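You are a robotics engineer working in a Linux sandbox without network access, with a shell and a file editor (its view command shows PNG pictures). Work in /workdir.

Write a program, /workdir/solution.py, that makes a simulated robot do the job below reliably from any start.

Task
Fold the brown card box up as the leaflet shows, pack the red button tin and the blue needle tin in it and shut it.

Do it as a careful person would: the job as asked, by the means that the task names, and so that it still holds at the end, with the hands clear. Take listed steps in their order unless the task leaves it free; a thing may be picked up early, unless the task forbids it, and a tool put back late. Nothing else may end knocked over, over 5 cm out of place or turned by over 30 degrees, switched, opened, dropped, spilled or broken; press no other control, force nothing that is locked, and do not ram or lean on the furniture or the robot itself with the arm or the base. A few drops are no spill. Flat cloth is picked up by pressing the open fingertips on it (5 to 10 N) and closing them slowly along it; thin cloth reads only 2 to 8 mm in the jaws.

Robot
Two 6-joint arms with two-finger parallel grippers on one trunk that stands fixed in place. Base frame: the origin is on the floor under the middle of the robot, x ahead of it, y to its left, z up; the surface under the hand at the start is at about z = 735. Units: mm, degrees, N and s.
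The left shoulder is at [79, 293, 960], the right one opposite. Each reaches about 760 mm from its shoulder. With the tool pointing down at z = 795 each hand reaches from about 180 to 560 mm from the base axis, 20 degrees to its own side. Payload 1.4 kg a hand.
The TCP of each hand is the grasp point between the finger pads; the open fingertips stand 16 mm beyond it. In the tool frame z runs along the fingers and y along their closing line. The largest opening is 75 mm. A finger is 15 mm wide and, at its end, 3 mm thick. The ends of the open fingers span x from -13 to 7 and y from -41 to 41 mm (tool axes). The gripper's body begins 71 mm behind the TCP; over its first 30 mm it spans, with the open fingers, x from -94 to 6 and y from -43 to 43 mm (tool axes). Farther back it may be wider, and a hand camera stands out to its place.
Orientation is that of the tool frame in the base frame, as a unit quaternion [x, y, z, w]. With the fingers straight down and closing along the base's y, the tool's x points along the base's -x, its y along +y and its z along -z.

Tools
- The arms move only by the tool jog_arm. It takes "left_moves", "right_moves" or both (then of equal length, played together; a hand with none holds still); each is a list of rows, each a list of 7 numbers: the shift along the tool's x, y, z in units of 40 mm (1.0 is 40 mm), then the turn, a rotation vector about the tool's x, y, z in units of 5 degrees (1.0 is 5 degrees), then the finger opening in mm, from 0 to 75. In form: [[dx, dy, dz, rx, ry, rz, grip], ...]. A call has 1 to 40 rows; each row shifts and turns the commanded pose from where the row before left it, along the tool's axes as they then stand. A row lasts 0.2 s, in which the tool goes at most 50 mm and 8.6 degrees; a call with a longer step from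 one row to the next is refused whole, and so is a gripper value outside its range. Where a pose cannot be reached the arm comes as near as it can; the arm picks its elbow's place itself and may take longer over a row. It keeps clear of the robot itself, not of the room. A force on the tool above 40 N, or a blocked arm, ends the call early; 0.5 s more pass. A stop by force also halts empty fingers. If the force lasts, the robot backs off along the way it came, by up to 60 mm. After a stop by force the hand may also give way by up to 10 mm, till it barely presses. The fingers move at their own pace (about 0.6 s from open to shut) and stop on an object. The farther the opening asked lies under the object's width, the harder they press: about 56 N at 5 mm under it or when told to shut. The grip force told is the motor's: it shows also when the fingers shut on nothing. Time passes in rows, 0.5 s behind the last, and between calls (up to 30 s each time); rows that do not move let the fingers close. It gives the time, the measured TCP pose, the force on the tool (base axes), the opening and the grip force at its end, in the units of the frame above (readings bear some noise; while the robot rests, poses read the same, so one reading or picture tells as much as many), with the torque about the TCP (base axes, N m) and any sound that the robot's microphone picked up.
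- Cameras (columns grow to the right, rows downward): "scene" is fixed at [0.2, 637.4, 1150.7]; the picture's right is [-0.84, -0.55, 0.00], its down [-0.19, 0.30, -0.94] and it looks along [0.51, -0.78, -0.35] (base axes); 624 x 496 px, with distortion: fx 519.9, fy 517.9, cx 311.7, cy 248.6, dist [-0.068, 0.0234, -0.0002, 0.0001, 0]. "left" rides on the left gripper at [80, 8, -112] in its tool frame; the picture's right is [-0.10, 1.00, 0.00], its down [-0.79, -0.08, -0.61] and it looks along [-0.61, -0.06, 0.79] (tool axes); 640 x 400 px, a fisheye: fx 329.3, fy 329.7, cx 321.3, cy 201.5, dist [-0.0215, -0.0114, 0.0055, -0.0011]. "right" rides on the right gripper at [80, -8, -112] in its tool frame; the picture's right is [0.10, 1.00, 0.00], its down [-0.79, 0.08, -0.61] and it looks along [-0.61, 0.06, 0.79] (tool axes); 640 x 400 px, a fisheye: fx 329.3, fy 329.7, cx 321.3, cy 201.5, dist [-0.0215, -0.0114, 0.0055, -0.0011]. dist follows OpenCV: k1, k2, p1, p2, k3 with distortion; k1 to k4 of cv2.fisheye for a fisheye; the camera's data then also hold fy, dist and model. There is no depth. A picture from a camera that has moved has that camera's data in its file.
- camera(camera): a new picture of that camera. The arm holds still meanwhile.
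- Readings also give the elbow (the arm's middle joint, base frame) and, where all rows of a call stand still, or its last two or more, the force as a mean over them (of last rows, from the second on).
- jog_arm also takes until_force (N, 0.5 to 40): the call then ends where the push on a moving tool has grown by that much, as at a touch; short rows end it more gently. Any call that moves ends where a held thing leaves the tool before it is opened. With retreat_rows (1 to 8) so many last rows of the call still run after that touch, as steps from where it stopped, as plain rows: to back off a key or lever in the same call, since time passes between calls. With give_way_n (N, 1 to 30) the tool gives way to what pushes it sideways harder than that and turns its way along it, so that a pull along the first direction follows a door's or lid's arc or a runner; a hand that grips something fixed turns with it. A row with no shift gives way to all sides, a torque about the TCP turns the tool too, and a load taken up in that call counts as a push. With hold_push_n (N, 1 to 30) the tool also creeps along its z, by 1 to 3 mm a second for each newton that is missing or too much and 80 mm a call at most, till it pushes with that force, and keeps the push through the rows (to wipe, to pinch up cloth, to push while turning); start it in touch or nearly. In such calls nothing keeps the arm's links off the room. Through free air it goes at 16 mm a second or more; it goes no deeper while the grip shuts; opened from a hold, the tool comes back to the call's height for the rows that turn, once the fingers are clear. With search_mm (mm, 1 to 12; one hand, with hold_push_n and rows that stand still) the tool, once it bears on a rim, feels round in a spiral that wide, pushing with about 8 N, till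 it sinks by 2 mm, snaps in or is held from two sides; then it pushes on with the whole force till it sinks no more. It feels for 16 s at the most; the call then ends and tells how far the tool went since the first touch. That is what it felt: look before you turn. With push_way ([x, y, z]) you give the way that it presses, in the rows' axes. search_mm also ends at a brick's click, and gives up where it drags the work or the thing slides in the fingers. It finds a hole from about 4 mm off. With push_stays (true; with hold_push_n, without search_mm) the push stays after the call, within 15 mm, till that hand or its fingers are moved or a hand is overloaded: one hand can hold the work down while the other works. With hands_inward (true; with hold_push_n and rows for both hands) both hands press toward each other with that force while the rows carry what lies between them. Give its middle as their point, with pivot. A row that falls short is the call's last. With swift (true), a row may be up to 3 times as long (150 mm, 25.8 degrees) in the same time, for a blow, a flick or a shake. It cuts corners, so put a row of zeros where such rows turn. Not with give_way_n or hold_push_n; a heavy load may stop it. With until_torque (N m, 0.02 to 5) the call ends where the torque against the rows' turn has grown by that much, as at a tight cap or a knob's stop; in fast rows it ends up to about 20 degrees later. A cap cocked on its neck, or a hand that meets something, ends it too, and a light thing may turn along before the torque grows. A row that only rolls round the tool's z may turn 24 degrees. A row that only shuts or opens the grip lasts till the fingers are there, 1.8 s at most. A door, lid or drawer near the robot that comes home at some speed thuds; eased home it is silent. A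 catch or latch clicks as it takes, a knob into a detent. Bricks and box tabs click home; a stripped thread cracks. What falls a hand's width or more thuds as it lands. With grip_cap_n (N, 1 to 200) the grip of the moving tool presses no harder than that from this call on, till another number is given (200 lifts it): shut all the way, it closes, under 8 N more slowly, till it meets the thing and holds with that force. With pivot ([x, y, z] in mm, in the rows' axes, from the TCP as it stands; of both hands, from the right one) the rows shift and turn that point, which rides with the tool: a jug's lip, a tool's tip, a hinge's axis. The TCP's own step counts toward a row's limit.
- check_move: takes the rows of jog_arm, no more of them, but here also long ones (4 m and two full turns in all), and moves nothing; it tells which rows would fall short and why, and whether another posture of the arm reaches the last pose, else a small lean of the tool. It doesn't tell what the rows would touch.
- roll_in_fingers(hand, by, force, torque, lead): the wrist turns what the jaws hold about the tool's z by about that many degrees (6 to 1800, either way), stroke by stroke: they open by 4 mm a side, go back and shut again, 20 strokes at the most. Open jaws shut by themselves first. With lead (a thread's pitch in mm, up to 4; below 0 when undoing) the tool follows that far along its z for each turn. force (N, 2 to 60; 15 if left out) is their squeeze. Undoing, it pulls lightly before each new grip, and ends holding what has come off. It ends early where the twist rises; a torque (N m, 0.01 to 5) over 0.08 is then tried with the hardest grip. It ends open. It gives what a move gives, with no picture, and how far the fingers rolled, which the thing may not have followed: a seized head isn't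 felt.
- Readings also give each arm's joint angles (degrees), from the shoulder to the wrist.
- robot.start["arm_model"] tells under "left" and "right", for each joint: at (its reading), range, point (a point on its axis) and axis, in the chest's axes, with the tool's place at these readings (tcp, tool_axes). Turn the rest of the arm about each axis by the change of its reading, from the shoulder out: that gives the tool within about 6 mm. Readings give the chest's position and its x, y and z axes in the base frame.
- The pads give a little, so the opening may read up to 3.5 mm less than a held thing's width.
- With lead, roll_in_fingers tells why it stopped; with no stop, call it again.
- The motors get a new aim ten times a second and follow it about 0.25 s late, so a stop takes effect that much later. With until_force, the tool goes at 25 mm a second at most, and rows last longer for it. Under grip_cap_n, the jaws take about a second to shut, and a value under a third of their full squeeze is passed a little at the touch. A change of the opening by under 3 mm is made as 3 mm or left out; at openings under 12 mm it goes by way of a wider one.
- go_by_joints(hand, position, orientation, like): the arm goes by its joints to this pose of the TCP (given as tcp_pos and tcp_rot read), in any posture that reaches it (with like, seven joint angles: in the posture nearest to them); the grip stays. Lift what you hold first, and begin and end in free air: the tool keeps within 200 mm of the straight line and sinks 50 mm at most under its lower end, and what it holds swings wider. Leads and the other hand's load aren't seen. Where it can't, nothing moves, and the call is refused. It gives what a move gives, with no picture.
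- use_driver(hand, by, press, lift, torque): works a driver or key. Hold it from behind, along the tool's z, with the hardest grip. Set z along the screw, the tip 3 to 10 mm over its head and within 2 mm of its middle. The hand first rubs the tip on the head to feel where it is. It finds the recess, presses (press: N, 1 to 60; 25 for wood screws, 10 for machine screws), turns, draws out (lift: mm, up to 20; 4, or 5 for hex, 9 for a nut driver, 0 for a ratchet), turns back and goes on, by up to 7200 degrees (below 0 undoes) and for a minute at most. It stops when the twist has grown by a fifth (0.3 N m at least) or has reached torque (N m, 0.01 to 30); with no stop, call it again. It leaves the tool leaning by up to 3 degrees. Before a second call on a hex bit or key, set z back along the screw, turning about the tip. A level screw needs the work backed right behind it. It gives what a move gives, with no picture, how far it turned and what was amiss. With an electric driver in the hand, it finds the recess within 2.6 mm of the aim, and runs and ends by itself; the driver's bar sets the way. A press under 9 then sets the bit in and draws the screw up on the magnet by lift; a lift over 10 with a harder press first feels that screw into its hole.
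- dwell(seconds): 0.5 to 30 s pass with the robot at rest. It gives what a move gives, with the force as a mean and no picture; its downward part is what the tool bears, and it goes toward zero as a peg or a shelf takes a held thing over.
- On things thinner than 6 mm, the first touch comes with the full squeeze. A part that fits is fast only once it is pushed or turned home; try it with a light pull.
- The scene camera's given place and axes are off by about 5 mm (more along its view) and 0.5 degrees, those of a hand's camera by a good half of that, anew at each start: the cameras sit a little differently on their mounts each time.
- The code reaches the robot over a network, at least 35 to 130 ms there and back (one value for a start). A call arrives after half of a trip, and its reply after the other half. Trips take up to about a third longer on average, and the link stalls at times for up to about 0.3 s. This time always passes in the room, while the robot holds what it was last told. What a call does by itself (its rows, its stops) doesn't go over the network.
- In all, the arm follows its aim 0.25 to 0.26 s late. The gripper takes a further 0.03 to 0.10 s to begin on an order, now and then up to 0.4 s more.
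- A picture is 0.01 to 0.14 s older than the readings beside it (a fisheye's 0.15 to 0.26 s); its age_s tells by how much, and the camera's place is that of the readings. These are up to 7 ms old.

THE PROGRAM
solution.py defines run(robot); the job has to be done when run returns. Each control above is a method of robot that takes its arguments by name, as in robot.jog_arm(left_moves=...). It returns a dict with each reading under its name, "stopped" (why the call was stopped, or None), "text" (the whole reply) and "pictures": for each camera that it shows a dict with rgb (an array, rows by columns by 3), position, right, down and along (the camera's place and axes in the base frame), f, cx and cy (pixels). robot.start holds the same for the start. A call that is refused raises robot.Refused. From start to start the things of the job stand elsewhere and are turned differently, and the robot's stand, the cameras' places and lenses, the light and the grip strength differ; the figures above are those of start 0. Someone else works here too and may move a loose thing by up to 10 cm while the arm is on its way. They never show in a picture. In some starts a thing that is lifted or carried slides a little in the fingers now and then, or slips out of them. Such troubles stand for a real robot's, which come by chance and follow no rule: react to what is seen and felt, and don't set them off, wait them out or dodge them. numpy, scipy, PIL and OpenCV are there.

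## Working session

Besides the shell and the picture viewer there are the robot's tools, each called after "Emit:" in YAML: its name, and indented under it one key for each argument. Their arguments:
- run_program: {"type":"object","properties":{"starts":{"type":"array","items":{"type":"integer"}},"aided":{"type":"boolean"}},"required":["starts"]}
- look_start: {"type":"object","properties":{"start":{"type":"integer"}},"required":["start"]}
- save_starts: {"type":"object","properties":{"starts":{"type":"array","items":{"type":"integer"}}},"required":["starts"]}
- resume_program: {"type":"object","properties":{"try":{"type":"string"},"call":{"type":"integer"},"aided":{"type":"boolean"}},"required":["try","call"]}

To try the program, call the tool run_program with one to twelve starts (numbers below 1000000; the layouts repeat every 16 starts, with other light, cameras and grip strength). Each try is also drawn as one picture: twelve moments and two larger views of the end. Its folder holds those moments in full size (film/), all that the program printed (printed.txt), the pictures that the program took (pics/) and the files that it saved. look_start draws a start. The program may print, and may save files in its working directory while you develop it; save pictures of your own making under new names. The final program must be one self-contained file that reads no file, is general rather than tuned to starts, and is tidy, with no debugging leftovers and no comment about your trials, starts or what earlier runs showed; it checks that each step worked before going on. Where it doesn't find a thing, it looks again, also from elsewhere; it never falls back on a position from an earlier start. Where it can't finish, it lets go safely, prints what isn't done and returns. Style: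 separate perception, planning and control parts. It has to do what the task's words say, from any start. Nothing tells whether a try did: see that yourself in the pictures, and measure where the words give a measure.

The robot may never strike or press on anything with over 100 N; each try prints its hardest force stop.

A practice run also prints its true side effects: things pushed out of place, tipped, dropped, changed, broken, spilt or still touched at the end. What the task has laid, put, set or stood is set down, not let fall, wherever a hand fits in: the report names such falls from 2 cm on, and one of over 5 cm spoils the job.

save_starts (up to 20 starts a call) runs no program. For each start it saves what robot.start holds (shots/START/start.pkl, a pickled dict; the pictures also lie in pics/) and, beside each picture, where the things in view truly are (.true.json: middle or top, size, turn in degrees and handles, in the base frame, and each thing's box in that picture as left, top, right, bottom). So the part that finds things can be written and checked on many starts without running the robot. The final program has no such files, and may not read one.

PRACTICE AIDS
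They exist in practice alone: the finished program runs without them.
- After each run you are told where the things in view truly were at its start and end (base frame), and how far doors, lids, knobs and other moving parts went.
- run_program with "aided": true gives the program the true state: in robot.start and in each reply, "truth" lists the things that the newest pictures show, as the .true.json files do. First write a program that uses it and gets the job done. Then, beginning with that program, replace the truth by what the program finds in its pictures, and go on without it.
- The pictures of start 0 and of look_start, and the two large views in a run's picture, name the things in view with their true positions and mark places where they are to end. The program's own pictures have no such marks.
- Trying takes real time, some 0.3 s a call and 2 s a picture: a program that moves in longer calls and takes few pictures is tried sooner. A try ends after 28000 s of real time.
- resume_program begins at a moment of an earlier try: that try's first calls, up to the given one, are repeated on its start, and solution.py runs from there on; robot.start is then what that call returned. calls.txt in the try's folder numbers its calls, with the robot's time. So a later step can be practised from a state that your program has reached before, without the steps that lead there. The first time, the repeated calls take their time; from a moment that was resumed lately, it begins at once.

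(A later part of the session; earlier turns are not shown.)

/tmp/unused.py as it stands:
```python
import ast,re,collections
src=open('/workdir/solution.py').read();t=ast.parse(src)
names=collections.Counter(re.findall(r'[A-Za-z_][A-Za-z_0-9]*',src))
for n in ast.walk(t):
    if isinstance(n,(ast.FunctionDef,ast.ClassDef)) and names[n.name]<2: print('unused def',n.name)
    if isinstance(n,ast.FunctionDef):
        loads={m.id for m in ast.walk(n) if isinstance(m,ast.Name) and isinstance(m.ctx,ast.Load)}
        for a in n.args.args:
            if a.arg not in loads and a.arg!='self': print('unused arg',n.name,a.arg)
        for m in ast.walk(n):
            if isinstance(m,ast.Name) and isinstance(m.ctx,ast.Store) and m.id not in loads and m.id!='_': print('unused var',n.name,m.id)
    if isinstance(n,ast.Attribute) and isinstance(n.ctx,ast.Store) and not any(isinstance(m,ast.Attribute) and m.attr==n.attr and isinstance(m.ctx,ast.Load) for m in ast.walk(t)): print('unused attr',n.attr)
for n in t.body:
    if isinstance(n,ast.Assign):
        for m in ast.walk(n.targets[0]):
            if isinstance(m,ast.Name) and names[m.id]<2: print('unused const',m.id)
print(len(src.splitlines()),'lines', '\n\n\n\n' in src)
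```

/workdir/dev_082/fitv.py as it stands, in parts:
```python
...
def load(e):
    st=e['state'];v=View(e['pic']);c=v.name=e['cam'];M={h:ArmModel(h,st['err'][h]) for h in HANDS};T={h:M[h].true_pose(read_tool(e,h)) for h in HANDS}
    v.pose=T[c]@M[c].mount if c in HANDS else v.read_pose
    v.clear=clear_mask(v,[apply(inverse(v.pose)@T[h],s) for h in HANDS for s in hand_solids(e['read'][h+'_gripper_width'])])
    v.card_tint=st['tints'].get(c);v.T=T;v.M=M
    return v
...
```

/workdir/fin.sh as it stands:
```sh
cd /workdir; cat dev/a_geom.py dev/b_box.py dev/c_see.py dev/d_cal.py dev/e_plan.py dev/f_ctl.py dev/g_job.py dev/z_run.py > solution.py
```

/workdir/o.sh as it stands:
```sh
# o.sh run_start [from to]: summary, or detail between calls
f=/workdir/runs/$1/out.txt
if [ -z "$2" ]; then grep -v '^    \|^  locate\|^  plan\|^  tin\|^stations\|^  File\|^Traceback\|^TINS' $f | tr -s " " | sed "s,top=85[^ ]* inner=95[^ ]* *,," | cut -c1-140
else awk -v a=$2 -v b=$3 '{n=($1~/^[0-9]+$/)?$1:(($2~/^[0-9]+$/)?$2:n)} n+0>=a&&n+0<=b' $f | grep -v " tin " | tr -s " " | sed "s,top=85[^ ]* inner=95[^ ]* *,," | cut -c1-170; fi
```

Emit:
resume_program:
  try: "082_start78"
  call: 295
  aided: true

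```text
start 78: the program ran to its end; ended at 718 s after 158 calls; force stops 0; side effects: none; picture: runs/083_start78/film.png
truly, at the start (base frame, mm): brown card box middle [400.0, -67.0, 736.0], turned -121.0 degrees; red button tin middle [341.0, 190.0, 744.0], turned -90.0 degrees; brown card box inside top [401.0, -68.0, 738.0], turned -121.0 degrees; blue needle tin middle [346.0, -268.0, 744.0], turned -83.0 degrees; brown card box inner wall middle [266.0, 13.0, 736.0], turned to 0.0 degrees (shut 90.0, open 0.0); brown card box wall top middle [289.0, -1.0, 736.0], turned to -0.0 degrees (shut 90.0, open 0.0); brown card box front wall middle [313.0, -15.0, 736.0], turned to -0.0 degrees (shut 90.0, open 0.0); brown card box left front ear middle [364.0, 72.0, 736.0], turned to -0.0 degrees (shut 90.0, open 0.0); brown card box right back ear middle [434.0, -206.0, 736.0], turned to 0.0 degrees (shut 90.0, open 0.0); brown card box right side middle [348.0, -154.0, 736.0], turned to -0.0 degrees (shut 90.0, open 0.0); brown card box right front ear middle [260.0, -101.0, 736.0], turned to -0.0 degrees (shut 90.0, open 0.0); brown card box right lid wing middle [525.0, -248.0, 736.0], turned to 0.0 degrees (shut 90.0, open 0.0); brown card box left side middle [452.0, 19.0, 736.0], turned to -0.0 degrees (shut 90.0, open 0.0); brown card box back wall middle [487.0, -120.0, 736.0], turned to -0.0 degrees (shut 90.0, open 0.0); brown card box lid middle [569.0, -169.0, 736.0], turned to 0.0 degrees (shut 90.0, open 0.0); brown card box left back ear middle [538.0, -33.0, 736.0], turned to 0.0 degrees (shut 90.0, open 0.0)
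truly, at the end (base frame, mm): brown card box middle [354.0, -16.0, 737.0], turned -93.0 degrees; red button tin middle [312.0, 293.0, 744.0], turned -62.0 degrees; brown card box inside top [356.0, -16.0, 738.0], turned -93.0 degrees; blue needle tin middle [339.0, -320.0, 744.0], turned 103.0 degrees; brown card box left side middle [358.0, 61.0, 761.0], turned to 90.1 degrees (shut 90.0, open 0.0); brown card box left back ear middle [425.0, 30.0, 761.0], turned to 99.2 degrees (shut 90.0, open 0.0); brown card box right side middle [350.0, -92.0, 761.0], turned to 90.1 degrees (shut 90.0, open 0.0); brown card box left front ear middle [283.0, 35.0, 761.0], turned to 89.6 degrees (shut 90.0, open 0.0); brown card box wall top middle [280.0, -12.0, 786.0], turned to 87.8 degrees (shut 90.0, open 0.0); brown card box right back ear middle [422.0, -68.0, 761.0], turned to 95.9 degrees (shut 90.0, open 0.0); brown card box inner wall middle [284.0, -12.0, 762.0], turned to 91.3 degrees (shut 90.0, open 0.0); brown card box front wall middle [277.0, -12.0, 761.0], turned to 89.4 degrees (shut 90.0, open 0.0); brown card box back wall middle [455.0, -20.0, 737.0], turned to -0.0 degrees (shut 90.0, open 0.0); brown card box left lid wing middle [557.0, 45.0, 755.0], turned to 95.1 degrees (shut 90.0, open 0.0); brown card box right lid wing middle [551.0, -95.0, 755.0], turned to 96.7 degrees (shut 90.0, open 0.0); brown card box lid middle [551.0, -25.0, 736.0], turned to 0.0 degrees (shut 90.0, open 0.0)
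truly, parts that move: brown card box inner wall turns from 90 (shut) to 0 (open) degrees: 0 at the start, -1.1 to 111 on the way, 91.3 at the end; brown card box wall top turns from 90 (shut) to 0 (open) degrees: -0 at the start, -1.4 to 87.9 on the way, 87.8 at the end; brown card box front wall turns from 90 (shut) to 0 (open) degrees: -0 at the start, -0 to 90.6 on the way, 89.4 at the end; brown card box left front ear turns from 90 (shut) to 0 (open) degrees: -0 at the start, -68.7 to 146.5 on the way, 89.6 at the end; brown card box right back ear turns from 90 (shut) to 0 (open) degrees: 0 at the start, -77.9 to 163.8 on the way, 95.9 at the end; brown card box right side turns from 90 (shut) to 0 (open) degrees: -0 at the start, -0 to 160.7 on the way, 90.1 at the end; brown card box right front ear turns from 90 (shut) to 0 (open) degrees: -0 at the start, -77.9 to 147.9 on the way, 89.6 at the end; brown card box right lid wing turns from 90 (shut) to 0 (open) degrees: 0 at the start, 0 to 162.8 on the way, 96.7 at the end
```

```bash
cd /workdir; sh o.sh 083_start78 295 400
```

```text
 locate 302 l [-4.1 0.1 -1.4 -0.3] 106/159
 locate 303 r [ 0.2 -1.5 -0.6 1.6] 81/129
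 304 r [46.1 7.5 -3.3] e[ 2.1 -4.5 -3.3] F[-1 -2 18] <433 -14 736 y-57 t0> front=10 lbe=87 lfe=85 ls=90 rbe=74 rfe=86 rs=88
 305 l [-72.5 41.6 84.5] e[5.2 1.6 4.1] F[-5 -1 1] H[ 1 0 17] front=87 inner=6 lfe=89 rfe=89 top=7
 306 l [-47.9 41.1 22. ] e[-3.5 1.1 0.8] F[3 0 4] H[-1 -2 19] inner=60 top=80
 307 l [-66.1 41.5 12.8] e[5.4 1.5 2.8] F[ 2 -1 6] w19.5/22.2N H[-3 -1 18] front=89 inner=74 top=88
 308 l [-70.2 40.3 13.2] e[1.3 0.3 3.2] F[4 2 7] w8.5/52.7N H[-1 -2 19] <434 -14 736 y-57 t0> inner=111 top=69
 309 l [-70.3 40.5 13. ] e[1.2 0.5 3. ] F[-1 0 7] w8.5/52.6N H[-2 -1 18] 
 310 l [-70.5 39.8 12. ] e[ 2.2 -0.2 2. ] F[-2 2 9] w9.4/52.8N H[ 0 -2 18] <434 -14 736 y-58 t0> inner=105 top=75
!! 311 ['heard: click, click']
 311 l [-70.9 40.1 11.9] e[2.6 0.1 1.9] F[-11 0 12] w11.4/53.2N H[-1 -1 20] <434 -14 737 y-58 t0> inner=100 rs=90 top=81
 312 l [-74.6 38.9 8.8] e[-1.1 -1.1 -1.2] F[ 2 1 -1] H[-2 0 18] <434 -14 736 y-58 t0>
 313 l [-74.9 39.9 8.1] e[-2. -0.1 -1.9] F[ 4 1 -2] H[-2 -2 19] 
 314 l [-72.7 40.1 67.6] e[-0.4 0.1 -2.4] F[ 1 0 -2] H[ 0 0 18] 
LOOK 320 t515 [434 4 y-55]<435 -14 y-58> q0.81 front=90/90 
 locate 326 l [-0.5 -0.5 -2.1 0. ] 73/122
 327 l [-67.4 -1.5 48.5] e[ 2.1 -1.5 -2. ] F[-3 0 18] <435 -14 736 y-58 t0> inner=92 top=87
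 328 l [-67.6 -1.6 48.1] e[ 1.9 -1.6 -2.4] F[ 2 1 23] <435 -14 737 y-58 t0>
 329 l [-67.6 -1.1 47.6] e[ 1.9 -1.1 -2.9] F[ 0 2 24] 
 330 l [-67.5 -1.6 47.2] e[ 2. -1.6 -3.3] F[-3 0 26] 
 332 l [-69.8 -0.9 56.6] e[-0.3 -0.9 -1.9] F[ 6 2 -1] 
LOOK 338 t547 [435 4 y-55]<435 -14 y-58> q0.80
 locate 344 l [ 1.8 -3.1 -4.1 -0. ] 130/196
 345 l [ 0.3 76.4 25.4] e[ 0.3 -0.1 -0.6] F[1 1 1] w2.6/13.4N <434 -15 736 y-58 t0>
 346 l [-105.9 -28. 27.4] e[ 1.8 0.8 -0.6] F[2 0 0] w2.6/13.8N <351 -16 737 y-3 t0>
 347 l [-107.6 -29.2 25.8] e[ 0.1 -0.5 -0.2] F[0 0 1] 
LOOK 353 t568 [350 -4 y-0]<351 -16 y-3> q0.75
 plan l ease 48 z[ 0.1 -0.5 -0.9]; hold [160. -40.] ease 46 apart 42 card 40 fing 69 z[ 0.2 0.6 -0.8]
 locate 359 l [ 0.5 0.3 -3.1 0. ] 103/158
 locate 360 r [ 1.1 1.1 -0.7 0.3] 79/79
 361 r [159.5 -44. -2.3] e[-0.5 -4. -2.3] F[ 2 -1 19] 
 362 l [36.7 51.3 5.7] e[-3. 3.4 -1.2] F[ 6 -3 -1] H[ 1 0 19] lbe=166
 364 l [94.5 41.5 15.5] e[0.2 1. 0.6] F[-1 0 0] H[ 1 -2 19] lbe=99
LOOK 370 t594 [348 -3 y0]<351 -15 y-3> q0.76 lbe=99/99
 plan r ease 48 z[ 0.2 0.5 -0.8]; hold [160. 40.] ease 46 apart 42 card 41 fing 77 z[ 0.1 -0.6 -0.8]
 locate 376 r [ 1.6 0.8 -0.1 -0. ] 108/139
 locate 377 l [ 3.4 1.1 -3.9 -0.1] 89/101
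 378 l [157.2 43.2 -3.2] e[-2.8 3.2 -3.2] F[-3 0 17] <351 -15 737 y-3 t0>
 379 r [ 37.6 -51.4 5. ] e[-2. -3.6 -1.9] F[ 4 2 -2] H[-3 0 17] rbe=164
 381 r [ 93.3 -42.2 13.1] e[-1. -1.8 -1.8] F[ 2 1 -1] H[-4 2 17] rbe=96
LOOK 387 t622 [349 -4 y-0]<351 -15 y-3> q0.71 rbe=96/96
 plan l ease 44 z[ 0.3 -0.2 -1. ]; hold [190. -40.] ease 58 apart 40 card 47 fing 71 z[ 0.3 0.3 -0.9]
 locate 394 l [ 3.9 2.4 -3.9 0.3] 91/91
 locate 395 r [ 3.9 1.7 -0.8 0.5] 67/74
 396 r [186.5 -44. -2.5] e[-3.5 -4. -2.5] F[ 0 -1 19] <352 -15 737 y-3 t0>
 397 l [188.1 119.8 -2. ] e[-1.9 0.4 0. ] F[-1 -1 5] H[-2 -1 18] 
 398 l [187.5 103.8 -1.2] e[-2.5 -3.2 0.8] F[6 9 7] H[ 1 -6 18] 
 399 l [189.3 73.9 23.2] e[ -0.7 -24.5 -2.3] F[-3 2 -1] H[-1 -6 15] lw=8
 400 l [188.9 110.6 35.8] e[-1.1 -1.1 -3.1] F[ 6 -3 -1] H[ 2 -1 17] 
real 310 cpu 33 checks 24
```

```bash
cd /workdir; python3 - <<'E'
import pickle,glob
s=pickle.load(open(sorted(glob.glob('shots/*/start.pkl'))[0],'rb'));print([k for k in s],[s[k] for k in s if 'joint' in k])
E
grep -c go_by_joints runs/07[4-9]*/calls.txt runs/08*/calls.txt | grep -v ':0'; grep -h -B1 go_by_joints runs/06[1-9]*/calls.txt runs/07*/calls.txt runs/08*/calls.txt | awk '/go_by/{printf "%.1f ", $2-p} {p=$2}'; sh o.sh 082_start83 410 470 | cut -c1-130
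```

```text
['stopped', 'text', 'clock', 'left_tcp_pos', 'left_tcp_rot', 'left_force', 'left_torque', 'left_gripper_width', 'left_finger_force', 'left_joint angles', 'left_elbow', 'right_tcp_pos', 'right_tcp_rot', 'right_force', 'right_torque', 'right_gripper_width', 'right_finger_force', 'right_joint angles', 'right_elbow', 'chest position', 'chest axes', 'pictures', 'arm_model'] [[20.5, 19.8, 0.0, 88.6, 71.4, 89.5, 20.1], [-32.4, 4.8, 0.0, 97.6, 77.6, 90.4, -32.1]]
runs/074_start51/calls.txt:29
runs/074_start58/calls.txt:2
runs/075_start66/calls.txt:1
runs/076_start51/calls.txt:2
runs/077_start51/calls.txt:2
runs/079_start70/calls.txt:3
runs/082_start78/calls.txt:1
runs/082_start80/calls.txt:1
runs/082_start83/calls.txt:2
0.8 0.7 0.8 0.8 0.8 0.7 0.8 0.7 0.8 0.8 0.8 0.8 0.8 0.8 0.8 0.8 0.8 0.8 0.8 0.8 0.8 0.8 0.8 0.9 0.9 0.9 0.8 1.1 0.8 0.9 0.9 0.9 1.0 0.8 0.9 0.9 0.9 0.8 0.8 0.8 0.8 0.8 0.9 0.8 0.8 0.8 1.2 0.8 1.1 0.9 0.8 0.8 0.8 0.8 0.7 0.8 0.7  locate 410 r [ 1.4 -0.3 0.2 -0.2] 109/158
 locate 411 l [ 3.2 -2.3 -0.1 0.4] 75/92
 412 l [-12.4 23.9 0.5] e[-2.4 -1.1 0.5] F[-1 3 31] <358 -23 737 y-1 t0>
!! 413 ['stopped in row 16 (left hand): the force on the tool passed its limit at 43 N (the readings are from after the stop); the
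folding in the right back ear: a move fell short (stopped in row 16 (left hand): the force on the tool passed its limit at 43 N (t
LOOK 427 t652 [328 -27 y-6]<328 -33 y-7> q0.66 rbe=82/83
 NO 428 left hand would fall short: row 2, 3, 4, 5, 6, 7, 8, 9, 10, 11, 12 (row 2: the arm would meet the robot's body; short by 8
 NO 429 left hand would fall short: row 2, 3, 4, 5, 6, 7, 8, 9, 10, 11, 12 (row 2: the arm would meet the robot's body; short by 5
 plan r ease 48 z[ 0.1 0.5 -0.8]; hold [-25. 15.] ease 18 apart 29 card -2 fing 2 z[-0. -0.6 -0.8]
 locate 435 r [ 4.2 -2.9 0.1 -0.2] 101/132
 locate 436 l [ 8.3 -5.4 0.1 -0.5] 106/139
 437 l [-26.3 19.5 -1.8] e[-1.3 4.5 -1.8] F[-4 2 22] <329 -35 736 y-7 t0> inner=88 rbe=83 top=91
 438 r [ 32.8 -59. 4.5] e[-0.4 -2.7 -2.4] F[ 2 3 -2] rbe=171
 440 r [ 90.3 -39.9 12.2] e[-0.5 -1.6 -2.7] F[-3 -1 0] rbe=101
LOOK 446 t691 [333 -32 y-7]<330 -35 y-7> q0.68 rbe=101/101
 plan l ease 25 z[ 0.3 -0.2 -1. ]; hold [190. -40.] ease 58 apart 40 card 48 fing 71 z[ 0.3 0.3 -0.9]
 locate 453 l [ 1.4 -0. -1.9 0.2] 85/85
 locate 454 r [ 3. -0.9 -0.8 0.5] 68/76
 455 r [186.1 -44.1 -2.5] e[-3.9 -4.1 -2.5] F[-1 0 18] <330 -35 737 y-7 t0>
 456 l [187.8 119.9 -2.5] e[-2.2 0.5 -0.5] F[ 6 -2 6] 
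 457 l [185.7 105. -2.2] e[-4.3 -2. -0.2] F[-7 15 6] 
 458 l [191.5 69.1 25.9] e[ 1.5 -29.3 0.3] F[2 0 0] lw=4
 459 l [191. 111.4 36. ] e[ 1. -0.3 -2.9] F[ 8 -3 -1] 
 460 l [189.6 118.6 10.2] e[-0.4 1.2 -1.6] F[-5 2 1] w39.0/0.0N 
 461 l [189.1 119.8 -2.9] e[-0.9 2.4 -0.7] F[0 1 7] 
 462 l [188. 106. -1.4] e[-2. -1.4 0.8] F[6 9 6] 
 463 l [189.3 49.4 20.5] e[-0.7 1.4 -1.4] F[-6 4 4] lw=134
 464 l [189.7 48.9 19.6] e[-0.3 1. -2.1] F[3 2 5] lw=137
 465 l [189.4 48.2 18.6] e[-0.6 1.7 -1.7] F[-1 4 5] lw=139
 466 l [189.5 46.6 16.7] e[-0.5 1.2 -2. ] F[-4 3 4] lw=145
 467 l [189.3 46.5 15.4] e[-0.7 2.2 -1.7] F[-5 4 4] lw=146
 468 l [189.5 45.2 13.6] e[-0.5 1.9 -1.8] F[-5 3 4] lw=151
 469 l [189.4 44.5 12.3] e[-0.6 2. -1.7] F[-5 2 5] lw=154
 470 l [189.4 44. 10.6] e[-0.6 2.3 -1.6] F[0 0 6] lw=158
```

```bash
cd /workdir; sh fin.sh; python3 /tmp/unused.py; awk 'length>120' solution.py; wc -l solution.py; python3 -m py_compile solution.py; rm -rf dev_084; cp -r dev dev_084; grep -n "pickle\|open(\|truth" solution.py
```

```text
unused def run
2217 lines False
2217 solution.py
```

Emit:
run_program:
  starts: [85,86,87,88,89,90,91,92,93,94]

```text
start 85: the program ran to its end; ended at 994 s after 630 calls; force stops 0; side effects: none; picture: runs/084_start85/film.png
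truly, at the start (base frame, mm): brown card box middle [351.0, -72.0, 736.0], turned -87.0 degrees; red button tin middle [330.0, 204.0, 744.0], turned -74.0 degrees; brown card box inside top [352.0, -71.0, 738.0], turned -87.0 degrees; blue needle tin middle [306.0, -283.0, 744.0], turned -101.0 degrees; brown card box left front ear middle [242.0, 23.0, 736.0], turned to -0.0 degrees (shut 90.0, open 0.0); brown card box left side middle [344.0, 29.0, 736.0], turned to -0.0 degrees (shut 90.0, open 0.0); brown card box front wall middle [249.0, -78.0, 736.0], turned to -0.0 degrees (shut 90.0, open 0.0); brown card box right side middle [357.0, -173.0, 736.0], turned to -0.0 degrees (shut 90.0, open 0.0); brown card box right front ear middle [254.0, -179.0, 736.0], turned to -0.0 degrees (shut 90.0, open 0.0); brown card box wall top middle [222.0, -79.0, 736.0], turned to -0.0 degrees (shut 90.0, open 0.0); brown card box inner wall middle [194.0, -81.0, 736.0], turned to 0.0 degrees (shut 90.0, open 0.0); brown card box left back ear middle [445.0, 35.0, 736.0], turned to 0.0 degrees (shut 90.0, open 0.0); brown card box right back ear middle [457.0, -166.0, 736.0], turned to 0.0 degrees (shut 90.0, open 0.0); brown card box back wall middle [452.0, -65.0, 736.0], turned to -0.0 degrees (shut 90.0, open 0.0); brown card box left lid wing middle [545.0, 31.0, 736.0], turned to 0.0 degrees (shut 90.0, open 0.0); brown card box right lid wing middle [556.0, -150.0, 736.0], turned to 0.0 degrees (shut 90.0, open 0.0)
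truly, at the end (base frame, mm): brown card box middle [415.0, 47.0, 736.0], turned -159.0 degrees; brown card box wall top middle [389.0, 115.0, 786.0], turned to 88.2 degrees (shut 90.0, open 0.0); brown card box lid flap middle [392.0, 107.0, 765.0], turned to 87.2 degrees (shut 90.0, open 0.0); brown card box front wall middle [387.0, 118.0, 761.0], turned to 89.4 degrees (shut 90.0, open 0.0); brown card box inner wall middle [390.0, 111.0, 762.0], turned to 90.9 degrees (shut 90.0, open 0.0); brown card box lid middle [418.0, 40.0, 785.0], turned to 92.5 degrees (shut 90.0, open 0.0); brown card box right back ear middle [396.0, -39.0, 761.0], turned to 90.9 degrees (shut 90.0, open 0.0); brown card box right lid wing middle [349.0, 17.0, 767.0], turned to 88.9 degrees (shut 90.0, open 0.0); brown card box back wall middle [444.0, -26.0, 761.0], turned to 87.6 degrees (shut 90.0, open 0.0); brown card box right side middle [344.0, 19.0, 761.0], turned to 90.2 degrees (shut 90.0, open 0.0); brown card box left lid wing middle [482.0, 68.0, 767.0], turned to 96.3 degrees (shut 90.0, open 0.0); brown card box left side middle [486.0, 74.0, 761.0], turned to 90.5 degrees (shut 90.0, open 0.0); small orange t-shirt middle [501.0, 518.0, 766.0], its own corners (two of the hem, then the upper outer ends) [[469.0, 507.0, 744.0], [495.0, 500.0, 736.0], [559.0, 432.0, 736.0], [474.0, 618.0, 737.0]], the middle of its top edge [545.0, 535.0, 737.0], 21% lying open; card box leaflet middle [789.0, -79.0, 868.0], turned -92.0 degrees
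truly, parts that move: brown card box left front ear turns from 90 (shut) to 0 (open) degrees: -0 at the start, -74.9 to 145.8 on the way, 89.6 at the end; brown card box left side turns from 90 (shut) to 0 (open) degrees: -0 at the start, -0 to 159.7 on the way, 90.5 at the end; brown card box front wall turns from 90 (shut) to 0 (open) degrees: -0 at the start, -0 to 90.6 on the way, 89.4 at the end; brown card box right side turns from 90 (shut) to 0 (open) degrees: -0 at the start, -0 to 160.8 on the way, 90.2 at the end; brown card box right front ear turns from 90 (shut) to 0 (open) degrees: -0 at the start, -78.3 to 146.8 on the way, 89.6 at the end; brown card box wall top turns from 90 (shut) to 0 (open) degrees: -0 at the start, -0.2 to 97.2 on the way, 88.2 at the end; brown card box inner wall turns from 90 (shut) to 0 (open) degrees: 0 at the start, 0 to 110.2 on the way, 90.9 at the end; brown card box left back ear turns from 90 (shut) to 0 (open) degrees: 0 at the start, -74.9 to 167 on the way, 91.5 at the end
The box is folded up, packed and shut.

start 86: the program ran to its end; ended at 1072 s after 676 calls; force stops 0; side effects: none; picture: runs/084_start86/film.png
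truly, at the start (base frame, mm): brown card box middle [367.0, 34.0, 736.0], turned -86.0 degrees; red button tin middle [380.0, 276.0, 744.0], turned -96.0 degrees; brown card box inside top [369.0, 34.0, 738.0], turned -86.0 degrees; blue needle tin middle [378.0, -196.0, 744.0], turned -66.0 degrees; brown card box right side middle [375.0, -67.0, 736.0], turned to -0.0 degrees (shut 90.0, open 0.0); brown card box right front ear middle [272.0, -74.0, 736.0], turned to -0.0 degrees (shut 90.0, open 0.0); brown card box left front ear middle [258.0, 127.0, 736.0], turned to -0.0 degrees (shut 90.0, open 0.0); brown card box front wall middle [266.0, 27.0, 736.0], turned to -0.0 degrees (shut 90.0, open 0.0); brown card box left side middle [360.0, 135.0, 736.0], turned to -0.0 degrees (shut 90.0, open 0.0); brown card box wall top middle [238.0, 25.0, 736.0], turned to -0.0 degrees (shut 90.0, open 0.0); brown card box right back ear middle [475.0, -59.0, 736.0], turned to 0.0 degrees (shut 90.0, open 0.0); brown card box inner wall middle [211.0, 23.0, 736.0], turned to 0.0 degrees (shut 90.0, open 0.0); brown card box back wall middle [468.0, 41.0, 736.0], turned to -0.0 degrees (shut 90.0, open 0.0); brown card box left back ear middle [460.0, 142.0, 736.0], turned to 0.0 degrees (shut 90.0, open 0.0); brown card box right lid wing middle [574.0, -42.0, 736.0], turned to 0.0 degrees (shut 90.0, open 0.0); brown card box lid middle [564.0, 48.0, 736.0], turned to 0.0 degrees (shut 90.0, open 0.0)
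truly, at the end (base frame, mm): brown card box middle [417.0, 48.0, 736.0], turned -160.0 degrees; brown card box wall top middle [392.0, 117.0, 786.0], turned to 88.8 degrees (shut 90.0, open 0.0); brown card box lid flap middle [394.0, 109.0, 765.0], turned to 87.0 degrees (shut 90.0, open 0.0); brown card box front wall middle [390.0, 120.0, 761.0], turned to 89.4 degrees (shut 90.0, open 0.0); brown card box inner wall middle [393.0, 113.0, 761.0], turned to 90.3 degrees (shut 90.0, open 0.0); brown card box right back ear middle [397.0, -38.0, 761.0], turned to 89.8 degrees (shut 90.0, open 0.0); brown card box lid middle [420.0, 41.0, 785.0], turned to 92.6 degrees (shut 90.0, open 0.0); brown card box back wall middle [444.0, -25.0, 761.0], turned to 87.4 degrees (shut 90.0, open 0.0); brown card box right lid wing middle [351.0, 19.0, 767.0], turned to 89.7 degrees (shut 90.0, open 0.0); brown card box right side middle [345.0, 21.0, 761.0], turned to 90.1 degrees (shut 90.0, open 0.0); brown card box left side middle [489.0, 74.0, 761.0], turned to 90.1 degrees (shut 90.0, open 0.0)
truly, parts that move: brown card box right side turns from 90 (shut) to 0 (open) degrees: -0 at the start, -0 to 159.7 on the way, 90.1 at the end; brown card box right front ear turns from 90 (shut) to 0 (open) degrees: -0 at the start, -74.8 to 142.2 on the way, 89.6 at the end; brown card box left front ear turns from 90 (shut) to 0 (open) degrees: -0 at the start, -77.9 to 145.7 on the way, 89.6 at the end; brown card box front wall turns from 90 (shut) to 0 (open) degrees: -0 at the start, -0 to 90.6 on the way, 89.4 at the end; brown card box left side turns from 90 (shut) to 0 (open) degrees: -0 at the start, -0 to 160.7 on the way, 90.1 at the end; brown card box wall top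 turns from 90 (shut) to 0 (open) degrees: -0 at the start, -0.6 to 96.9 on the way, 88.8 at the end; brown card box right back ear turns from 90 (shut) to 0 (open) degrees: 0 at the start, -74.7 to 162.6 on the way, 89.8 at the end; brown card box inner wall turns from 90 (shut) to 0 (open) degrees: 0 at the start, -0.6 to 111.2 on the way, 90.3 at the end
The box is folded up, packed and shut.

start 87: the program ran to its end; ended at 1000 s after 620 calls; force stops 0; side effects: none; picture: runs/084_start87/film.png
truly, at the start (base frame, mm): brown card box middle [444.0, -2.0, 736.0], turned -59.0 degrees; red button tin middle [414.0, 222.0, 744.0], turned -79.0 degrees; brown card box inside top [446.0, -1.0, 738.0], turned -59.0 degrees; blue needle tin middle [429.0, -236.0, 744.0], turned -95.0 degrees; brown card box inner wall middle [310.0, -84.0, 736.0], turned to 0.0 degrees (shut 90.0, open 0.0); brown card box wall top middle [334.0, -69.0, 736.0], turned to -0.0 degrees (shut 90.0, open 0.0); brown card box right front ear middle [409.0, -142.0, 736.0], turned to -0.0 degrees (shut 90.0, open 0.0); brown card box front wall middle [358.0, -55.0, 736.0], turned to -0.0 degrees (shut 90.0, open 0.0); brown card box left front ear middle [304.0, 31.0, 736.0], turned to -0.0 degrees (shut 90.0, open 0.0); small orange t-shirt middle [601.0, 568.0, 766.0], its own corners (two of the hem, then the upper outer ends) [[569.0, 557.0, 744.0], [595.0, 550.0, 736.0], [659.0, 482.0, 736.0], [574.0, 668.0, 737.0]], the middle of its top edge [645.0, 585.0, 737.0], 21% lying open; brown card box right side middle [497.0, -88.0, 736.0], turned to -0.0 degrees (shut 90.0, open 0.0); brown card box left side middle [391.0, 84.0, 736.0], turned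 to -0.0 degrees (shut 90.0, open 0.0); small folded t-shirt middle [408.0, 827.0, 766.0], turned -89.0 degrees; small folded t-shirt middle [407.0, 830.0, 745.0], turned -91.0 degrees; brown card box right back ear middle [583.0, -35.0, 736.0], turned to 0.0 degrees (shut 90.0, open 0.0); brown card box back wall middle [530.0, 51.0, 736.0], turned to -0.0 degrees (shut 90.0, open 0.0)
truly, at the end (base frame, mm): brown card box middle [412.0, 37.0, 736.0], turned -162.0 degrees; brown card box wall top middle [389.0, 107.0, 786.0], turned to 88.4 degrees (shut 90.0, open 0.0); brown card box lid flap middle [392.0, 99.0, 765.0], turned to 87.0 degrees (shut 90.0, open 0.0); brown card box front wall middle [388.0, 110.0, 761.0], turned to 89.4 degrees (shut 90.0, open 0.0); brown card box inner wall middle [390.0, 103.0, 761.0], turned to 90.8 degrees (shut 90.0, open 0.0); brown card box right back ear middle [389.0, -48.0, 761.0], turned to 89.7 degrees (shut 90.0, open 0.0); brown card box lid middle [415.0, 30.0, 785.0], turned to 92.6 degrees (shut 90.0, open 0.0); brown card box right lid wing middle [345.0, 11.0, 767.0], turned to 89.0 degrees (shut 90.0, open 0.0); brown card box back wall middle [437.0, -37.0, 761.0], turned to 87.4 degrees (shut 90.0, open 0.0); brown card box right side middle [340.0, 13.0, 761.0], turned to 90.1 degrees (shut 90.0, open 0.0); brown card box left side middle [485.0, 61.0, 761.0], turned to 90.1 degrees (shut 90.0, open 0.0)
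truly, parts that move: brown card box inner wall turns from 90 (shut) to 0 (open) degrees: 0 at the start, -1 to 108.3 on the way, 90.8 at the end; brown card box wall top turns from 90 (shut) to 0 (open) degrees: -0 at the start, -1.3 to 88.5 on the way, 88.4 at the end; brown card box right front ear turns from 90 (shut) to 0 (open) degrees: -0 at the start, -59.3 to 146.7 on the way, 89.6 at the end; brown card box front wall turns from 90 (shut) to 0 (open) degrees: -0 at the start, -0 to 90.6 on the way, 89.4 at the end; brown card box left front ear turns from 90 (shut) to 0 (open) degrees: -0 at the start, -76.4 to 143.9 on the way, 89.6 at the end; brown card box right side turns from 90 (shut) to 0 (open) degrees: -0 at the start, -0 to 155 on the way, 90.1 at the end; brown card box left side turns from 90 (shut) to 0 (open) degrees: -0 at the start, -0 to 160.2 on the way, 90.1 at the end; brown card box right back ear turns from 90 (shut) to 0 (open) degrees: 0 at the start, -59.2 to 165.6 on the way, 89.7 at the end
The box is folded up, packed and shut.

start 88: the program ran to its end; ended at 966 s after 611 calls; force stops 0; side effects: none; picture: runs/084_start88/film.png
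truly, at the start (base frame, mm): brown card box middle [396.0, -109.0, 736.0], turned -110.0 degrees; red button tin middle [364.0, 161.0, 744.0], turned -72.0 degrees; brown card box inside top [397.0, -110.0, 738.0], turned -110.0 degrees; blue needle tin middle [358.0, -352.0, 744.0], turned -121.0 degrees; brown card box left front ear middle [334.0, 21.0, 736.0], turned to -0.0 degrees (shut 90.0, open 0.0); brown card box right side middle [361.0, -204.0, 736.0], turned to -0.0 degrees (shut 90.0, open 0.0); brown card box right front ear middle [265.0, -169.0, 736.0], turned to -0.0 degrees (shut 90.0, open 0.0); brown card box left side middle [430.0, -14.0, 736.0], turned to -0.0 degrees (shut 90.0, open 0.0); brown card box wall top middle [274.0, -65.0, 736.0], turned to -0.0 degrees (shut 90.0, open 0.0); brown card box front wall middle [300.0, -75.0, 736.0], turned to -0.0 degrees (shut 90.0, open 0.0); brown card box inner wall middle [248.0, -56.0, 736.0], turned to 0.0 degrees (shut 90.0, open 0.0); brown card box right back ear middle [456.0, -238.0, 736.0], turned to 0.0 degrees (shut 90.0, open 0.0); brown card box back wall middle [491.0, -144.0, 736.0], turned to -0.0 degrees (shut 90.0, open 0.0); brown card box left back ear middle [525.0, -49.0, 736.0], turned to 0.0 degrees (shut 90.0, open 0.0); brown card box right lid wing middle [553.0, -263.0, 736.0], turned to 0.0 degrees (shut 90.0, open 0.0); brown card box lid middle [581.0, -176.0, 736.0], turned to 0.0 degrees (shut 90.0, open 0.0)
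truly, at the end (base frame, mm): brown card box middle [419.0, 40.0, 736.0], turned -161.0 degrees; brown card box wall top middle [394.0, 109.0, 786.0], turned to 87.9 degrees (shut 90.0, open 0.0); brown card box front wall middle [393.0, 112.0, 761.0], turned to 89.4 degrees (shut 90.0, open 0.0); brown card box lid flap middle [397.0, 101.0, 764.0], turned to 86.5 degrees (shut 90.0, open 0.0); brown card box inner wall middle [396.0, 106.0, 762.0], turned to 91.3 degrees (shut 90.0, open 0.0); brown card box lid middle [421.0, 33.0, 785.0], turned to 93.2 degrees (shut 90.0, open 0.0); brown card box right back ear middle [397.0, -46.0, 761.0], turned to 89.9 degrees (shut 90.0, open 0.0); brown card box right lid wing middle [352.0, 12.0, 766.0], turned to 88.9 degrees (shut 90.0, open 0.0); brown card box right side middle [347.0, 14.0, 761.0], turned to 90.1 degrees (shut 90.0, open 0.0); brown card box back wall middle [444.0, -34.0, 761.0], turned to 87.5 degrees (shut 90.0, open 0.0); brown card box left side middle [491.0, 65.0, 761.0], turned to 90.1 degrees (shut 90.0, open 0.0); small orange t-shirt middle [551.0, 468.0, 766.0], its own corners (two of the hem, then the upper outer ends) [[519.0, 457.0, 744.0], [545.0, 450.0, 736.0], [609.0, 382.0, 736.0], [524.0, 568.0, 737.0]], the middle of its top edge [595.0, 485.0, 737.0], 21% lying open
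truly, parts that move: brown card box left front ear turns from 90 (shut) to 0 (open) degrees: -0 at the start, -69.1 to 146.5 on the way, 89.6 at the end; brown card box right side turns from 90 (shut) to 0 (open) degrees: -0 at the start, -0 to 159.4 on the way, 90.1 at the end; brown card box right front ear turns from 90 (shut) to 0 (open) degrees: -0 at the start, -73.9 to 147.8 on the way, 89.6 at the end; brown card box left side turns from 90 (shut) to 0 (open) degrees: -0 at the start, -0 to 157.9 on the way, 90.1 at the end; brown card box wall top turns from 90 (shut) to 0 (open) degrees: -0 at the start, -1.6 to 96.6 on the way, 87.9 at the end; brown card box front wall turns from 90 (shut) to 0 (open) degrees: -0 at the start, -0 to 90.6 on the way, 89.4 at the end; brown card box inner wall turns from 90 (shut) to 0 (open) degrees: 0 at the start, -1.2 to 108.3 on the way, 91.3 at the end; brown card box right back ear turns from 90 (shut) to 0 (open) degrees: 0 at the start, -73.9 to 163.9 on the way, 89.9 at the end
The box is folded up, packed and shut.

start 89: the program ran to its end; ended at 1042 s after 679 calls; force stops 0; side effects: none; picture: runs/084_start89/film.png
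truly, at the start (base frame, mm): brown card box middle [343.0, -89.0, 736.0], turned -82.0 degrees; red button tin middle [312.0, 124.0, 744.0], turned -109.0 degrees; brown card box inside top [344.0, -89.0, 738.0], turned -82.0 degrees; blue needle tin middle [298.0, -319.0, 744.0], turned -74.0 degrees; brown card box left front ear middle [227.0, -3.0, 736.0], turned to -0.0 degrees (shut 90.0, open 0.0); brown card box left side middle [329.0, 11.0, 736.0], turned to -0.0 degrees (shut 90.0, open 0.0); brown card box right front ear middle [255.0, -203.0, 736.0], turned to -0.0 degrees (shut 90.0, open 0.0); brown card box right side middle [356.0, -189.0, 736.0], turned to -0.0 degrees (shut 90.0, open 0.0); brown card box front wall middle [242.0, -103.0, 736.0], turned to -0.0 degrees (shut 90.0, open 0.0); brown card box left back ear middle [428.0, 25.0, 736.0], turned to 0.0 degrees (shut 90.0, open 0.0); brown card box wall top middle [215.0, -107.0, 736.0], turned to -0.0 degrees (shut 90.0, open 0.0); brown card box inner wall middle [187.0, -110.0, 736.0], turned to 0.0 degrees (shut 90.0, open 0.0); brown card box right back ear middle [456.0, -175.0, 736.0], turned to 0.0 degrees (shut 90.0, open 0.0); brown card box back wall middle [443.0, -75.0, 736.0], turned to -0.0 degrees (shut 90.0, open 0.0); brown card box left lid wing middle [529.0, 28.0, 736.0], turned to 0.0 degrees (shut 90.0, open 0.0); brown card box lid middle [538.0, -62.0, 736.0], turned to 0.0 degrees (shut 90.0, open 0.0)
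truly, at the end (base frame, mm): brown card box middle [402.0, 52.0, 736.0], turned -158.0 degrees; brown card box wall top middle [374.0, 121.0, 786.0], turned to 88.4 degrees (shut 90.0, open 0.0); brown card box lid flap middle [377.0, 113.0, 765.0], turned to 87.1 degrees (shut 90.0, open 0.0); brown card box front wall middle [373.0, 124.0, 761.0], turned to 89.4 degrees (shut 90.0, open 0.0); brown card box inner wall middle [376.0, 117.0, 761.0], turned to 90.8 degrees (shut 90.0, open 0.0); brown card box lid middle [404.0, 46.0, 785.0], turned to 92.5 degrees (shut 90.0, open 0.0); brown card box right back ear middle [384.0, -34.0, 761.0], turned to 90.5 degrees (shut 90.0, open 0.0); brown card box right lid wing middle [336.0, 22.0, 767.0], turned to 89.1 degrees (shut 90.0, open 0.0); brown card box back wall middle [431.0, -20.0, 761.0], turned to 87.5 degrees (shut 90.0, open 0.0); brown card box right side middle [331.0, 24.0, 761.0], turned to 90.1 degrees (shut 90.0, open 0.0); brown card box left side middle [473.0, 81.0, 761.0], turned to 90.2 degrees (shut 90.0, open 0.0); small orange t-shirt middle [501.0, 468.0, 766.0], its own corners (two of the hem, then the upper outer ends) [[469.0, 457.0, 744.0], [495.0, 450.0, 736.0], [559.0, 382.0, 736.0], [474.0, 568.0, 737.0]], the middle of its top edge [545.0, 485.0, 737.0], 21% lying open; card box leaflet middle [768.0, -95.0, 868.0], turned -96.0 degrees
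truly, parts that move: brown card box left front ear turns from 90 (shut) to 0 (open) degrees: -0 at the start, -77.3 to 146.4 on the way, 89.6 at the end; brown card box left side turns from 90 (shut) to 0 (open) degrees: -0 at the start, -0 to 160.5 on the way, 90.2 at the end; brown card box right front ear turns from 90 (shut) to 0 (open) degrees: -0 at the start, -77.3 to 148 on the way, 89.6 at the end; brown card box right side turns from 90 (shut) to 0 (open) degrees: -0 at the start, -0 to 160.5 on the way, 90.1 at the end; brown card box front wall turns from 90 (shut) to 0 (open) degrees: -0 at the start, -0 to 90.6 on the way, 89.4 at the end; brown card box left back ear turns from 90 (shut) to 0 (open) degrees: 0 at the start, -77.3 to 165.1 on the way, 90.5 at the end; brown card box wall top turns from 90 (shut) to 0 (open) degrees: -0 at the start, -1.6 to 96.5 on the way, 88.4 at the end; brown card box inner wall turns from 90 (shut) to 0 (open) degrees: 0 at the start, -1.4 to 110.2 on the way, 90.8 at the end
packing the blue tin: a move fell short (out of reach)
packing the blue tin: a move fell short (stopped in row 4 (left hand): the held thing left the tool; the commanded pose is now the measured one)
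The box is folded up, packed and shut.

start 90: the program ran to its end; ended at 1084 s after 705 calls; force stops 0; side effects: none; picture: runs/084_start90/film.png
truly, at the start (base frame, mm): brown card box middle [426.0, 3.0, 736.0], turned -116.0 degrees; red button tin middle [418.0, 220.0, 744.0], turned -57.0 degrees; brown card box inside top [428.0, 2.0, 738.0], turned -116.0 degrees; blue needle tin middle [421.0, -219.0, 744.0], turned -66.0 degrees; brown card box left front ear middle [377.0, 138.0, 736.0], turned to -0.0 degrees (shut 90.0, open 0.0); brown card box inner wall middle [285.0, 71.0, 736.0], turned to 0.0 degrees (shut 90.0, open 0.0); brown card box wall top middle [310.0, 59.0, 736.0], turned to -0.0 degrees (shut 90.0, open 0.0); brown card box front wall middle [335.0, 47.0, 736.0], turned to -0.0 degrees (shut 90.0, open 0.0); brown card box left side middle [470.0, 94.0, 736.0], turned to -0.0 degrees (shut 90.0, open 0.0); brown card box right side middle [382.0, -88.0, 736.0], turned to -0.0 degrees (shut 90.0, open 0.0); brown card box right front ear middle [290.0, -44.0, 736.0], turned to -0.0 degrees (shut 90.0, open 0.0); brown card box right back ear middle [473.0, -132.0, 736.0], turned to 0.0 degrees (shut 90.0, open 0.0); brown card box left back ear middle [561.0, 50.0, 736.0], turned to 0.0 degrees (shut 90.0, open 0.0); brown card box back wall middle [517.0, -41.0, 736.0], turned to -0.0 degrees (shut 90.0, open 0.0); brown card box right lid wing middle [567.0, -166.0, 736.0], turned to 0.0 degrees (shut 90.0, open 0.0); brown card box lid middle [604.0, -82.0, 736.0], turned to 0.0 degrees (shut 90.0, open 0.0)
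truly, at the end (base frame, mm): brown card box middle [414.0, 52.0, 736.0], turned -159.0 degrees; brown card box wall top middle [387.0, 121.0, 786.0], turned to 88.2 degrees (shut 90.0, open 0.0); brown card box front wall middle [386.0, 124.0, 761.0], turned to 89.4 degrees (shut 90.0, open 0.0); brown card box lid flap middle [390.0, 113.0, 764.0], turned to 86.5 degrees (shut 90.0, open 0.0); brown card box inner wall middle [388.0, 117.0, 762.0], turned to 90.9 degrees (shut 90.0, open 0.0); brown card box lid middle [416.0, 46.0, 785.0], turned to 93.1 degrees (shut 90.0, open 0.0); brown card box right back ear middle [395.0, -34.0, 761.0], turned to 89.9 degrees (shut 90.0, open 0.0); brown card box right lid wing middle [348.0, 22.0, 766.0], turned to 89.4 degrees (shut 90.0, open 0.0); brown card box right side middle [343.0, 24.0, 761.0], turned to 90.2 degrees (shut 90.0, open 0.0); brown card box back wall middle [442.0, -20.0, 761.0], turned to 87.5 degrees (shut 90.0, open 0.0); brown card box left side middle [485.0, 80.0, 761.0], turned to 90.4 degrees (shut 90.0, open 0.0)
truly, parts that move: brown card box left front ear turns from 90 (shut) to 0 (open) degrees: -0 at the start, -68.7 to 144.5 on the way, 89.6 at the end; brown card box inner wall turns from 90 (shut) to 0 (open) degrees: 0 at the start, -0.1 to 110.9 on the way, 90.9 at the end; brown card box wall top turns from 90 (shut) to 0 (open) degrees: -0 at the start, -0.3 to 97.3 on the way, 88.2 at the end; brown card box front wall turns from 90 (shut) to 0 (open) degrees: -0 at the start, -0 to 90.6 on the way, 89.4 at the end; brown card box left side turns from 90 (shut) to 0 (open) degrees: -0 at the start, -0 to 157.8 on the way, 90.4 at the end; brown card box right side turns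 from 90 (shut) to 0 (open) degrees: -0 at the start, -0 to 160.2 on the way, 90.2 at the end; brown card box right front ear turns from 90 (shut) to 0 (open) degrees: -0 at the start, -76.3 to 147.6 on the way, 89.6 at the end; brown card box right back ear turns from 90 (shut) to 0 (open) degrees: 0 at the start, -76.3 to 163.3 on the way, 89.9 at the end
putting the red tin aside: a move fell short (stopped in row 5 (left hand): the held thing left the tool; the commanded pose is now the measured one)
The box is folded up, packed and shut.

start 91: the program ran to its end; ended at 1030 s after 670 calls; force stops 0; side effects: none; picture: runs/084_start91/film.png
truly, at the start (base frame, mm): brown card box middle [392.0, -56.0, 736.0], turned -57.0 degrees; red button tin middle [370.0, 209.0, 744.0], turned -119.0 degrees; brown card box inside top [393.0, -55.0, 738.0], turned -57.0 degrees; blue needle tin middle [372.0, -290.0, 744.0], turned -107.0 degrees; brown card box right front ear middle [360.0, -196.0, 736.0], turned to -0.0 degrees (shut 90.0, open 0.0); brown card box right side middle [447.0, -141.0, 736.0], turned to -0.0 degrees (shut 90.0, open 0.0); brown card box front wall middle [307.0, -111.0, 736.0], turned to -0.0 degrees (shut 90.0, open 0.0); brown card box wall top middle [283.0, -126.0, 736.0], turned to -0.0 degrees (shut 90.0, open 0.0); brown card box inner wall middle [260.0, -141.0, 736.0], turned to 0.0 degrees (shut 90.0, open 0.0); brown card box right back ear middle [531.0, -86.0, 736.0], turned to 0.0 degrees (shut 90.0, open 0.0); brown card box left front ear middle [251.0, -26.0, 736.0], turned to -0.0 degrees (shut 90.0, open 0.0); brown card box back wall middle [477.0, -1.0, 736.0], turned to -0.0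 degrees (shut 90.0, open 0.0); brown card box left side middle [337.0, 29.0, 736.0], turned to -0.0 degrees (shut 90.0, open 0.0); brown card box left back ear middle [422.0, 83.0, 736.0], turned to 0.0 degrees (shut 90.0, open 0.0); small orange t-shirt middle [551.0, 518.0, 766.0], its own corners (two of the hem, then the upper outer ends) [[519.0, 507.0, 744.0], [545.0, 500.0, 736.0], [609.0, 432.0, 736.0], [524.0, 618.0, 737.0]], the middle of its top edge [595.0, 535.0, 737.0], 21% lying open; brown card box right lid wing middle [610.0, -24.0, 736.0], turned to 0.0 degrees (shut 90.0, open 0.0)
truly, at the end (base frame, mm): brown card box middle [411.0, 46.0, 736.0], turned -161.0 degrees; brown card box wall top middle [387.0, 116.0, 786.0], turned to 88.5 degrees (shut 90.0, open 0.0); brown card box lid flap middle [390.0, 108.0, 766.0], turned to 87.1 degrees (shut 90.0, open 0.0); brown card box front wall middle [386.0, 119.0, 761.0], turned to 89.4 degrees (shut 90.0, open 0.0); brown card box inner wall middle [388.0, 112.0, 761.0], turned to 90.6 degrees (shut 90.0, open 0.0); brown card box lid middle [414.0, 40.0, 785.0], turned to 92.5 degrees (shut 90.0, open 0.0); brown card box right back ear middle [390.0, -39.0, 761.0], turned to 89.8 degrees (shut 90.0, open 0.0); brown card box right lid wing middle [345.0, 18.0, 767.0], turned to 89.6 degrees (shut 90.0, open 0.0); brown card box back wall middle [437.0, -27.0, 761.0], turned to 87.4 degrees (shut 90.0, open 0.0); brown card box right side middle [339.0, 21.0, 761.0], turned to 90.2 degrees (shut 90.0, open 0.0); brown card box left side middle [483.0, 72.0, 761.0], turned to 90.2 degrees (shut 90.0, open 0.0); small orange t-shirt middle [551.0, 518.0, 766.0], its own corners (two of the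 hem, then the upper outer ends) [[519.0, 507.0, 744.0], [545.0, 500.0, 736.0], [609.0, 432.0, 736.0], [524.0, 618.0, 737.0]], the middle of its top edge [595.0, 535.0, 737.0], 21% lying open
truly, parts that move: brown card box right front ear turns from 90 (shut) to 0 (open) degrees: -0 at the start, -70.4 to 147.9 on the way, 89.6 at the end; brown card box right side turns from 90 (shut) to 0 (open) degrees: -0 at the start, -0 to 158.3 on the way, 90.2 at the end; brown card box front wall turns from 90 (shut) to 0 (open) degrees: -0 at the start, -0 to 90.6 on the way, 89.4 at the end; brown card box wall top turns from 90 (shut) to 0 (open) degrees: -0 at the start, -0.1 to 97.3 on the way, 88.5 at the end; brown card box inner wall turns from 90 (shut) to 0 (open) degrees: 0 at the start, 0 to 110.6 on the way, 90.6 at the end; brown card box right back ear turns from 90 (shut) to 0 (open) degrees: 0 at the start, -70.3 to 167.2 on the way, 89.8 at the end; brown card box left front ear turns from 90 (shut) to 0 (open) degrees: -0 at the start, -77.2 to 144.1 on the way, 89.6 at the end; brown card box back wall turns from 90 (shut) to 0 (open) degrees: -0 at the start, -0.5 to 90.7 on the way, 87.4 at the end
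The box is folded up, packed and shut.

start 92: the program ran to its end; ended at 1113 s after 702 calls; force stops 1, the hardest at 40 N; side effects: none; picture: runs/084_start92/film.png
truly, at the start (base frame, mm): brown card box middle [427.0, 3.0, 736.0], turned -53.0 degrees; red button tin middle [410.0, 261.0, 744.0], turned -70.0 degrees; brown card box inside top [429.0, 4.0, 738.0], turned -53.0 degrees; blue needle tin middle [398.0, -247.0, 744.0], turned -104.0 degrees; brown card box right front ear middle [407.0, -139.0, 736.0], turned to -0.0 degrees (shut 90.0, open 0.0); brown card box left side middle [366.0, 84.0, 736.0], turned to -0.0 degrees (shut 90.0, open 0.0); brown card box inner wall middle [302.0, -92.0, 736.0], turned to 0.0 degrees (shut 90.0, open 0.0); brown card box wall top middle [324.0, -75.0, 736.0], turned to -0.0 degrees (shut 90.0, open 0.0); brown card box left front ear middle [285.0, 22.0, 736.0], turned to -0.0 degrees (shut 90.0, open 0.0); brown card box front wall middle [347.0, -58.0, 736.0], turned to -0.0 degrees (shut 90.0, open 0.0); brown card box left back ear middle [446.0, 145.0, 736.0], turned to 0.0 degrees (shut 90.0, open 0.0); brown card box right side middle [488.0, -77.0, 736.0], turned to -0.0 degrees (shut 90.0, open 0.0); brown card box back wall middle [508.0, 64.0, 736.0], turned to -0.0 degrees (shut 90.0, open 0.0); brown card box left lid wing middle [532.0, 197.0, 736.0], turned to 0.0 degrees (shut 90.0, open 0.0); brown card box right back ear middle [568.0, -16.0, 736.0], turned to 0.0 degrees (shut 90.0, open 0.0); brown card box lid middle [584.0, 122.0, 736.0], turned to 0.0 degrees (shut 90.0, open 0.0)
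truly, at the end (base frame, mm): brown card box middle [399.0, 57.0, 736.0], turned -159.0 degrees; brown card box inside top [400.0, 55.0, 738.0], turned -159.0 degrees; brown card box wall top middle [373.0, 126.0, 786.0], turned to 89.0 degrees (shut 90.0, open 0.0); brown card box front wall middle [372.0, 129.0, 761.0], turned to 89.4 degrees (shut 90.0, open 0.0); brown card box inner wall middle [374.0, 122.0, 761.0], turned to 90.2 degrees (shut 90.0, open 0.0); brown card box lid flap middle [376.0, 118.0, 760.0], turned to 85.0 degrees (shut 90.0, open 0.0); brown card box lid middle [402.0, 50.0, 783.0], turned to 94.7 degrees (shut 90.0, open 0.0); brown card box right back ear middle [380.0, -29.0, 761.0], turned to 90.0 degrees (shut 90.0, open 0.0); brown card box right lid wing middle [333.0, 27.0, 764.0], turned to 88.9 degrees (shut 90.0, open 0.0); brown card box back wall middle [427.0, -15.0, 761.0], turned to 87.6 degrees (shut 90.0, open 0.0); brown card box right side middle [328.0, 29.0, 761.0], turned to 90.1 degrees (shut 90.0, open 0.0); brown card box left side middle [471.0, 85.0, 761.0], turned to 90.1 degrees (shut 90.0, open 0.0)
truly, parts that move: brown card box right front ear turns from 90 (shut) to 0 (open) degrees: -0 at the start, -64.2 to 147.5 on the way, 89.6 at the end; brown card box left side turns from 90 (shut) to 0 (open) degrees: -0 at the start, -0 to 160.5 on the way, 90.1 at the end; brown card box inner wall turns from 90 (shut) to 0 (open) degrees: 0 at the start, 0 to 110.9 on the way, 90.2 at the end; brown card box wall top turns from 90 (shut) to 0 (open) degrees: -0 at the start, -0 to 96.9 on the way, 89 at the end; brown card box left front ear turns from 90 (shut) to 0 (open) degrees: -0 at the start,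 -77.5 to 145.7 on the way, 89.6 at the end; brown card box front wall turns from 90 (shut) to 0 (open) degrees: -0 at the start, -0 to 90.6 on the way, 89.4 at the end; brown card box left back ear turns from 90 (shut) to 0 (open) degrees: 0 at the start, -77.5 to 163.1 on the way, 89.5 at the end; brown card box right side turns from 90 (shut) to 0 (open) degrees: -0 at the start, -0 to 156.5 on the way, 90.1 at the end
locking the front wall: a move fell short (stopped in row 1 (right hand): the force on the tool passed its limit at 40 N (the readings are from after the stop); the commanded pose is now the measured one)
packing the red tin: the red tin is not where it was
The box is folded up, packed and shut.

start 93: the program ran to its end; ended at 959 s after 615 calls; force stops 0; side effects: none; picture: runs/084_start93/film.png
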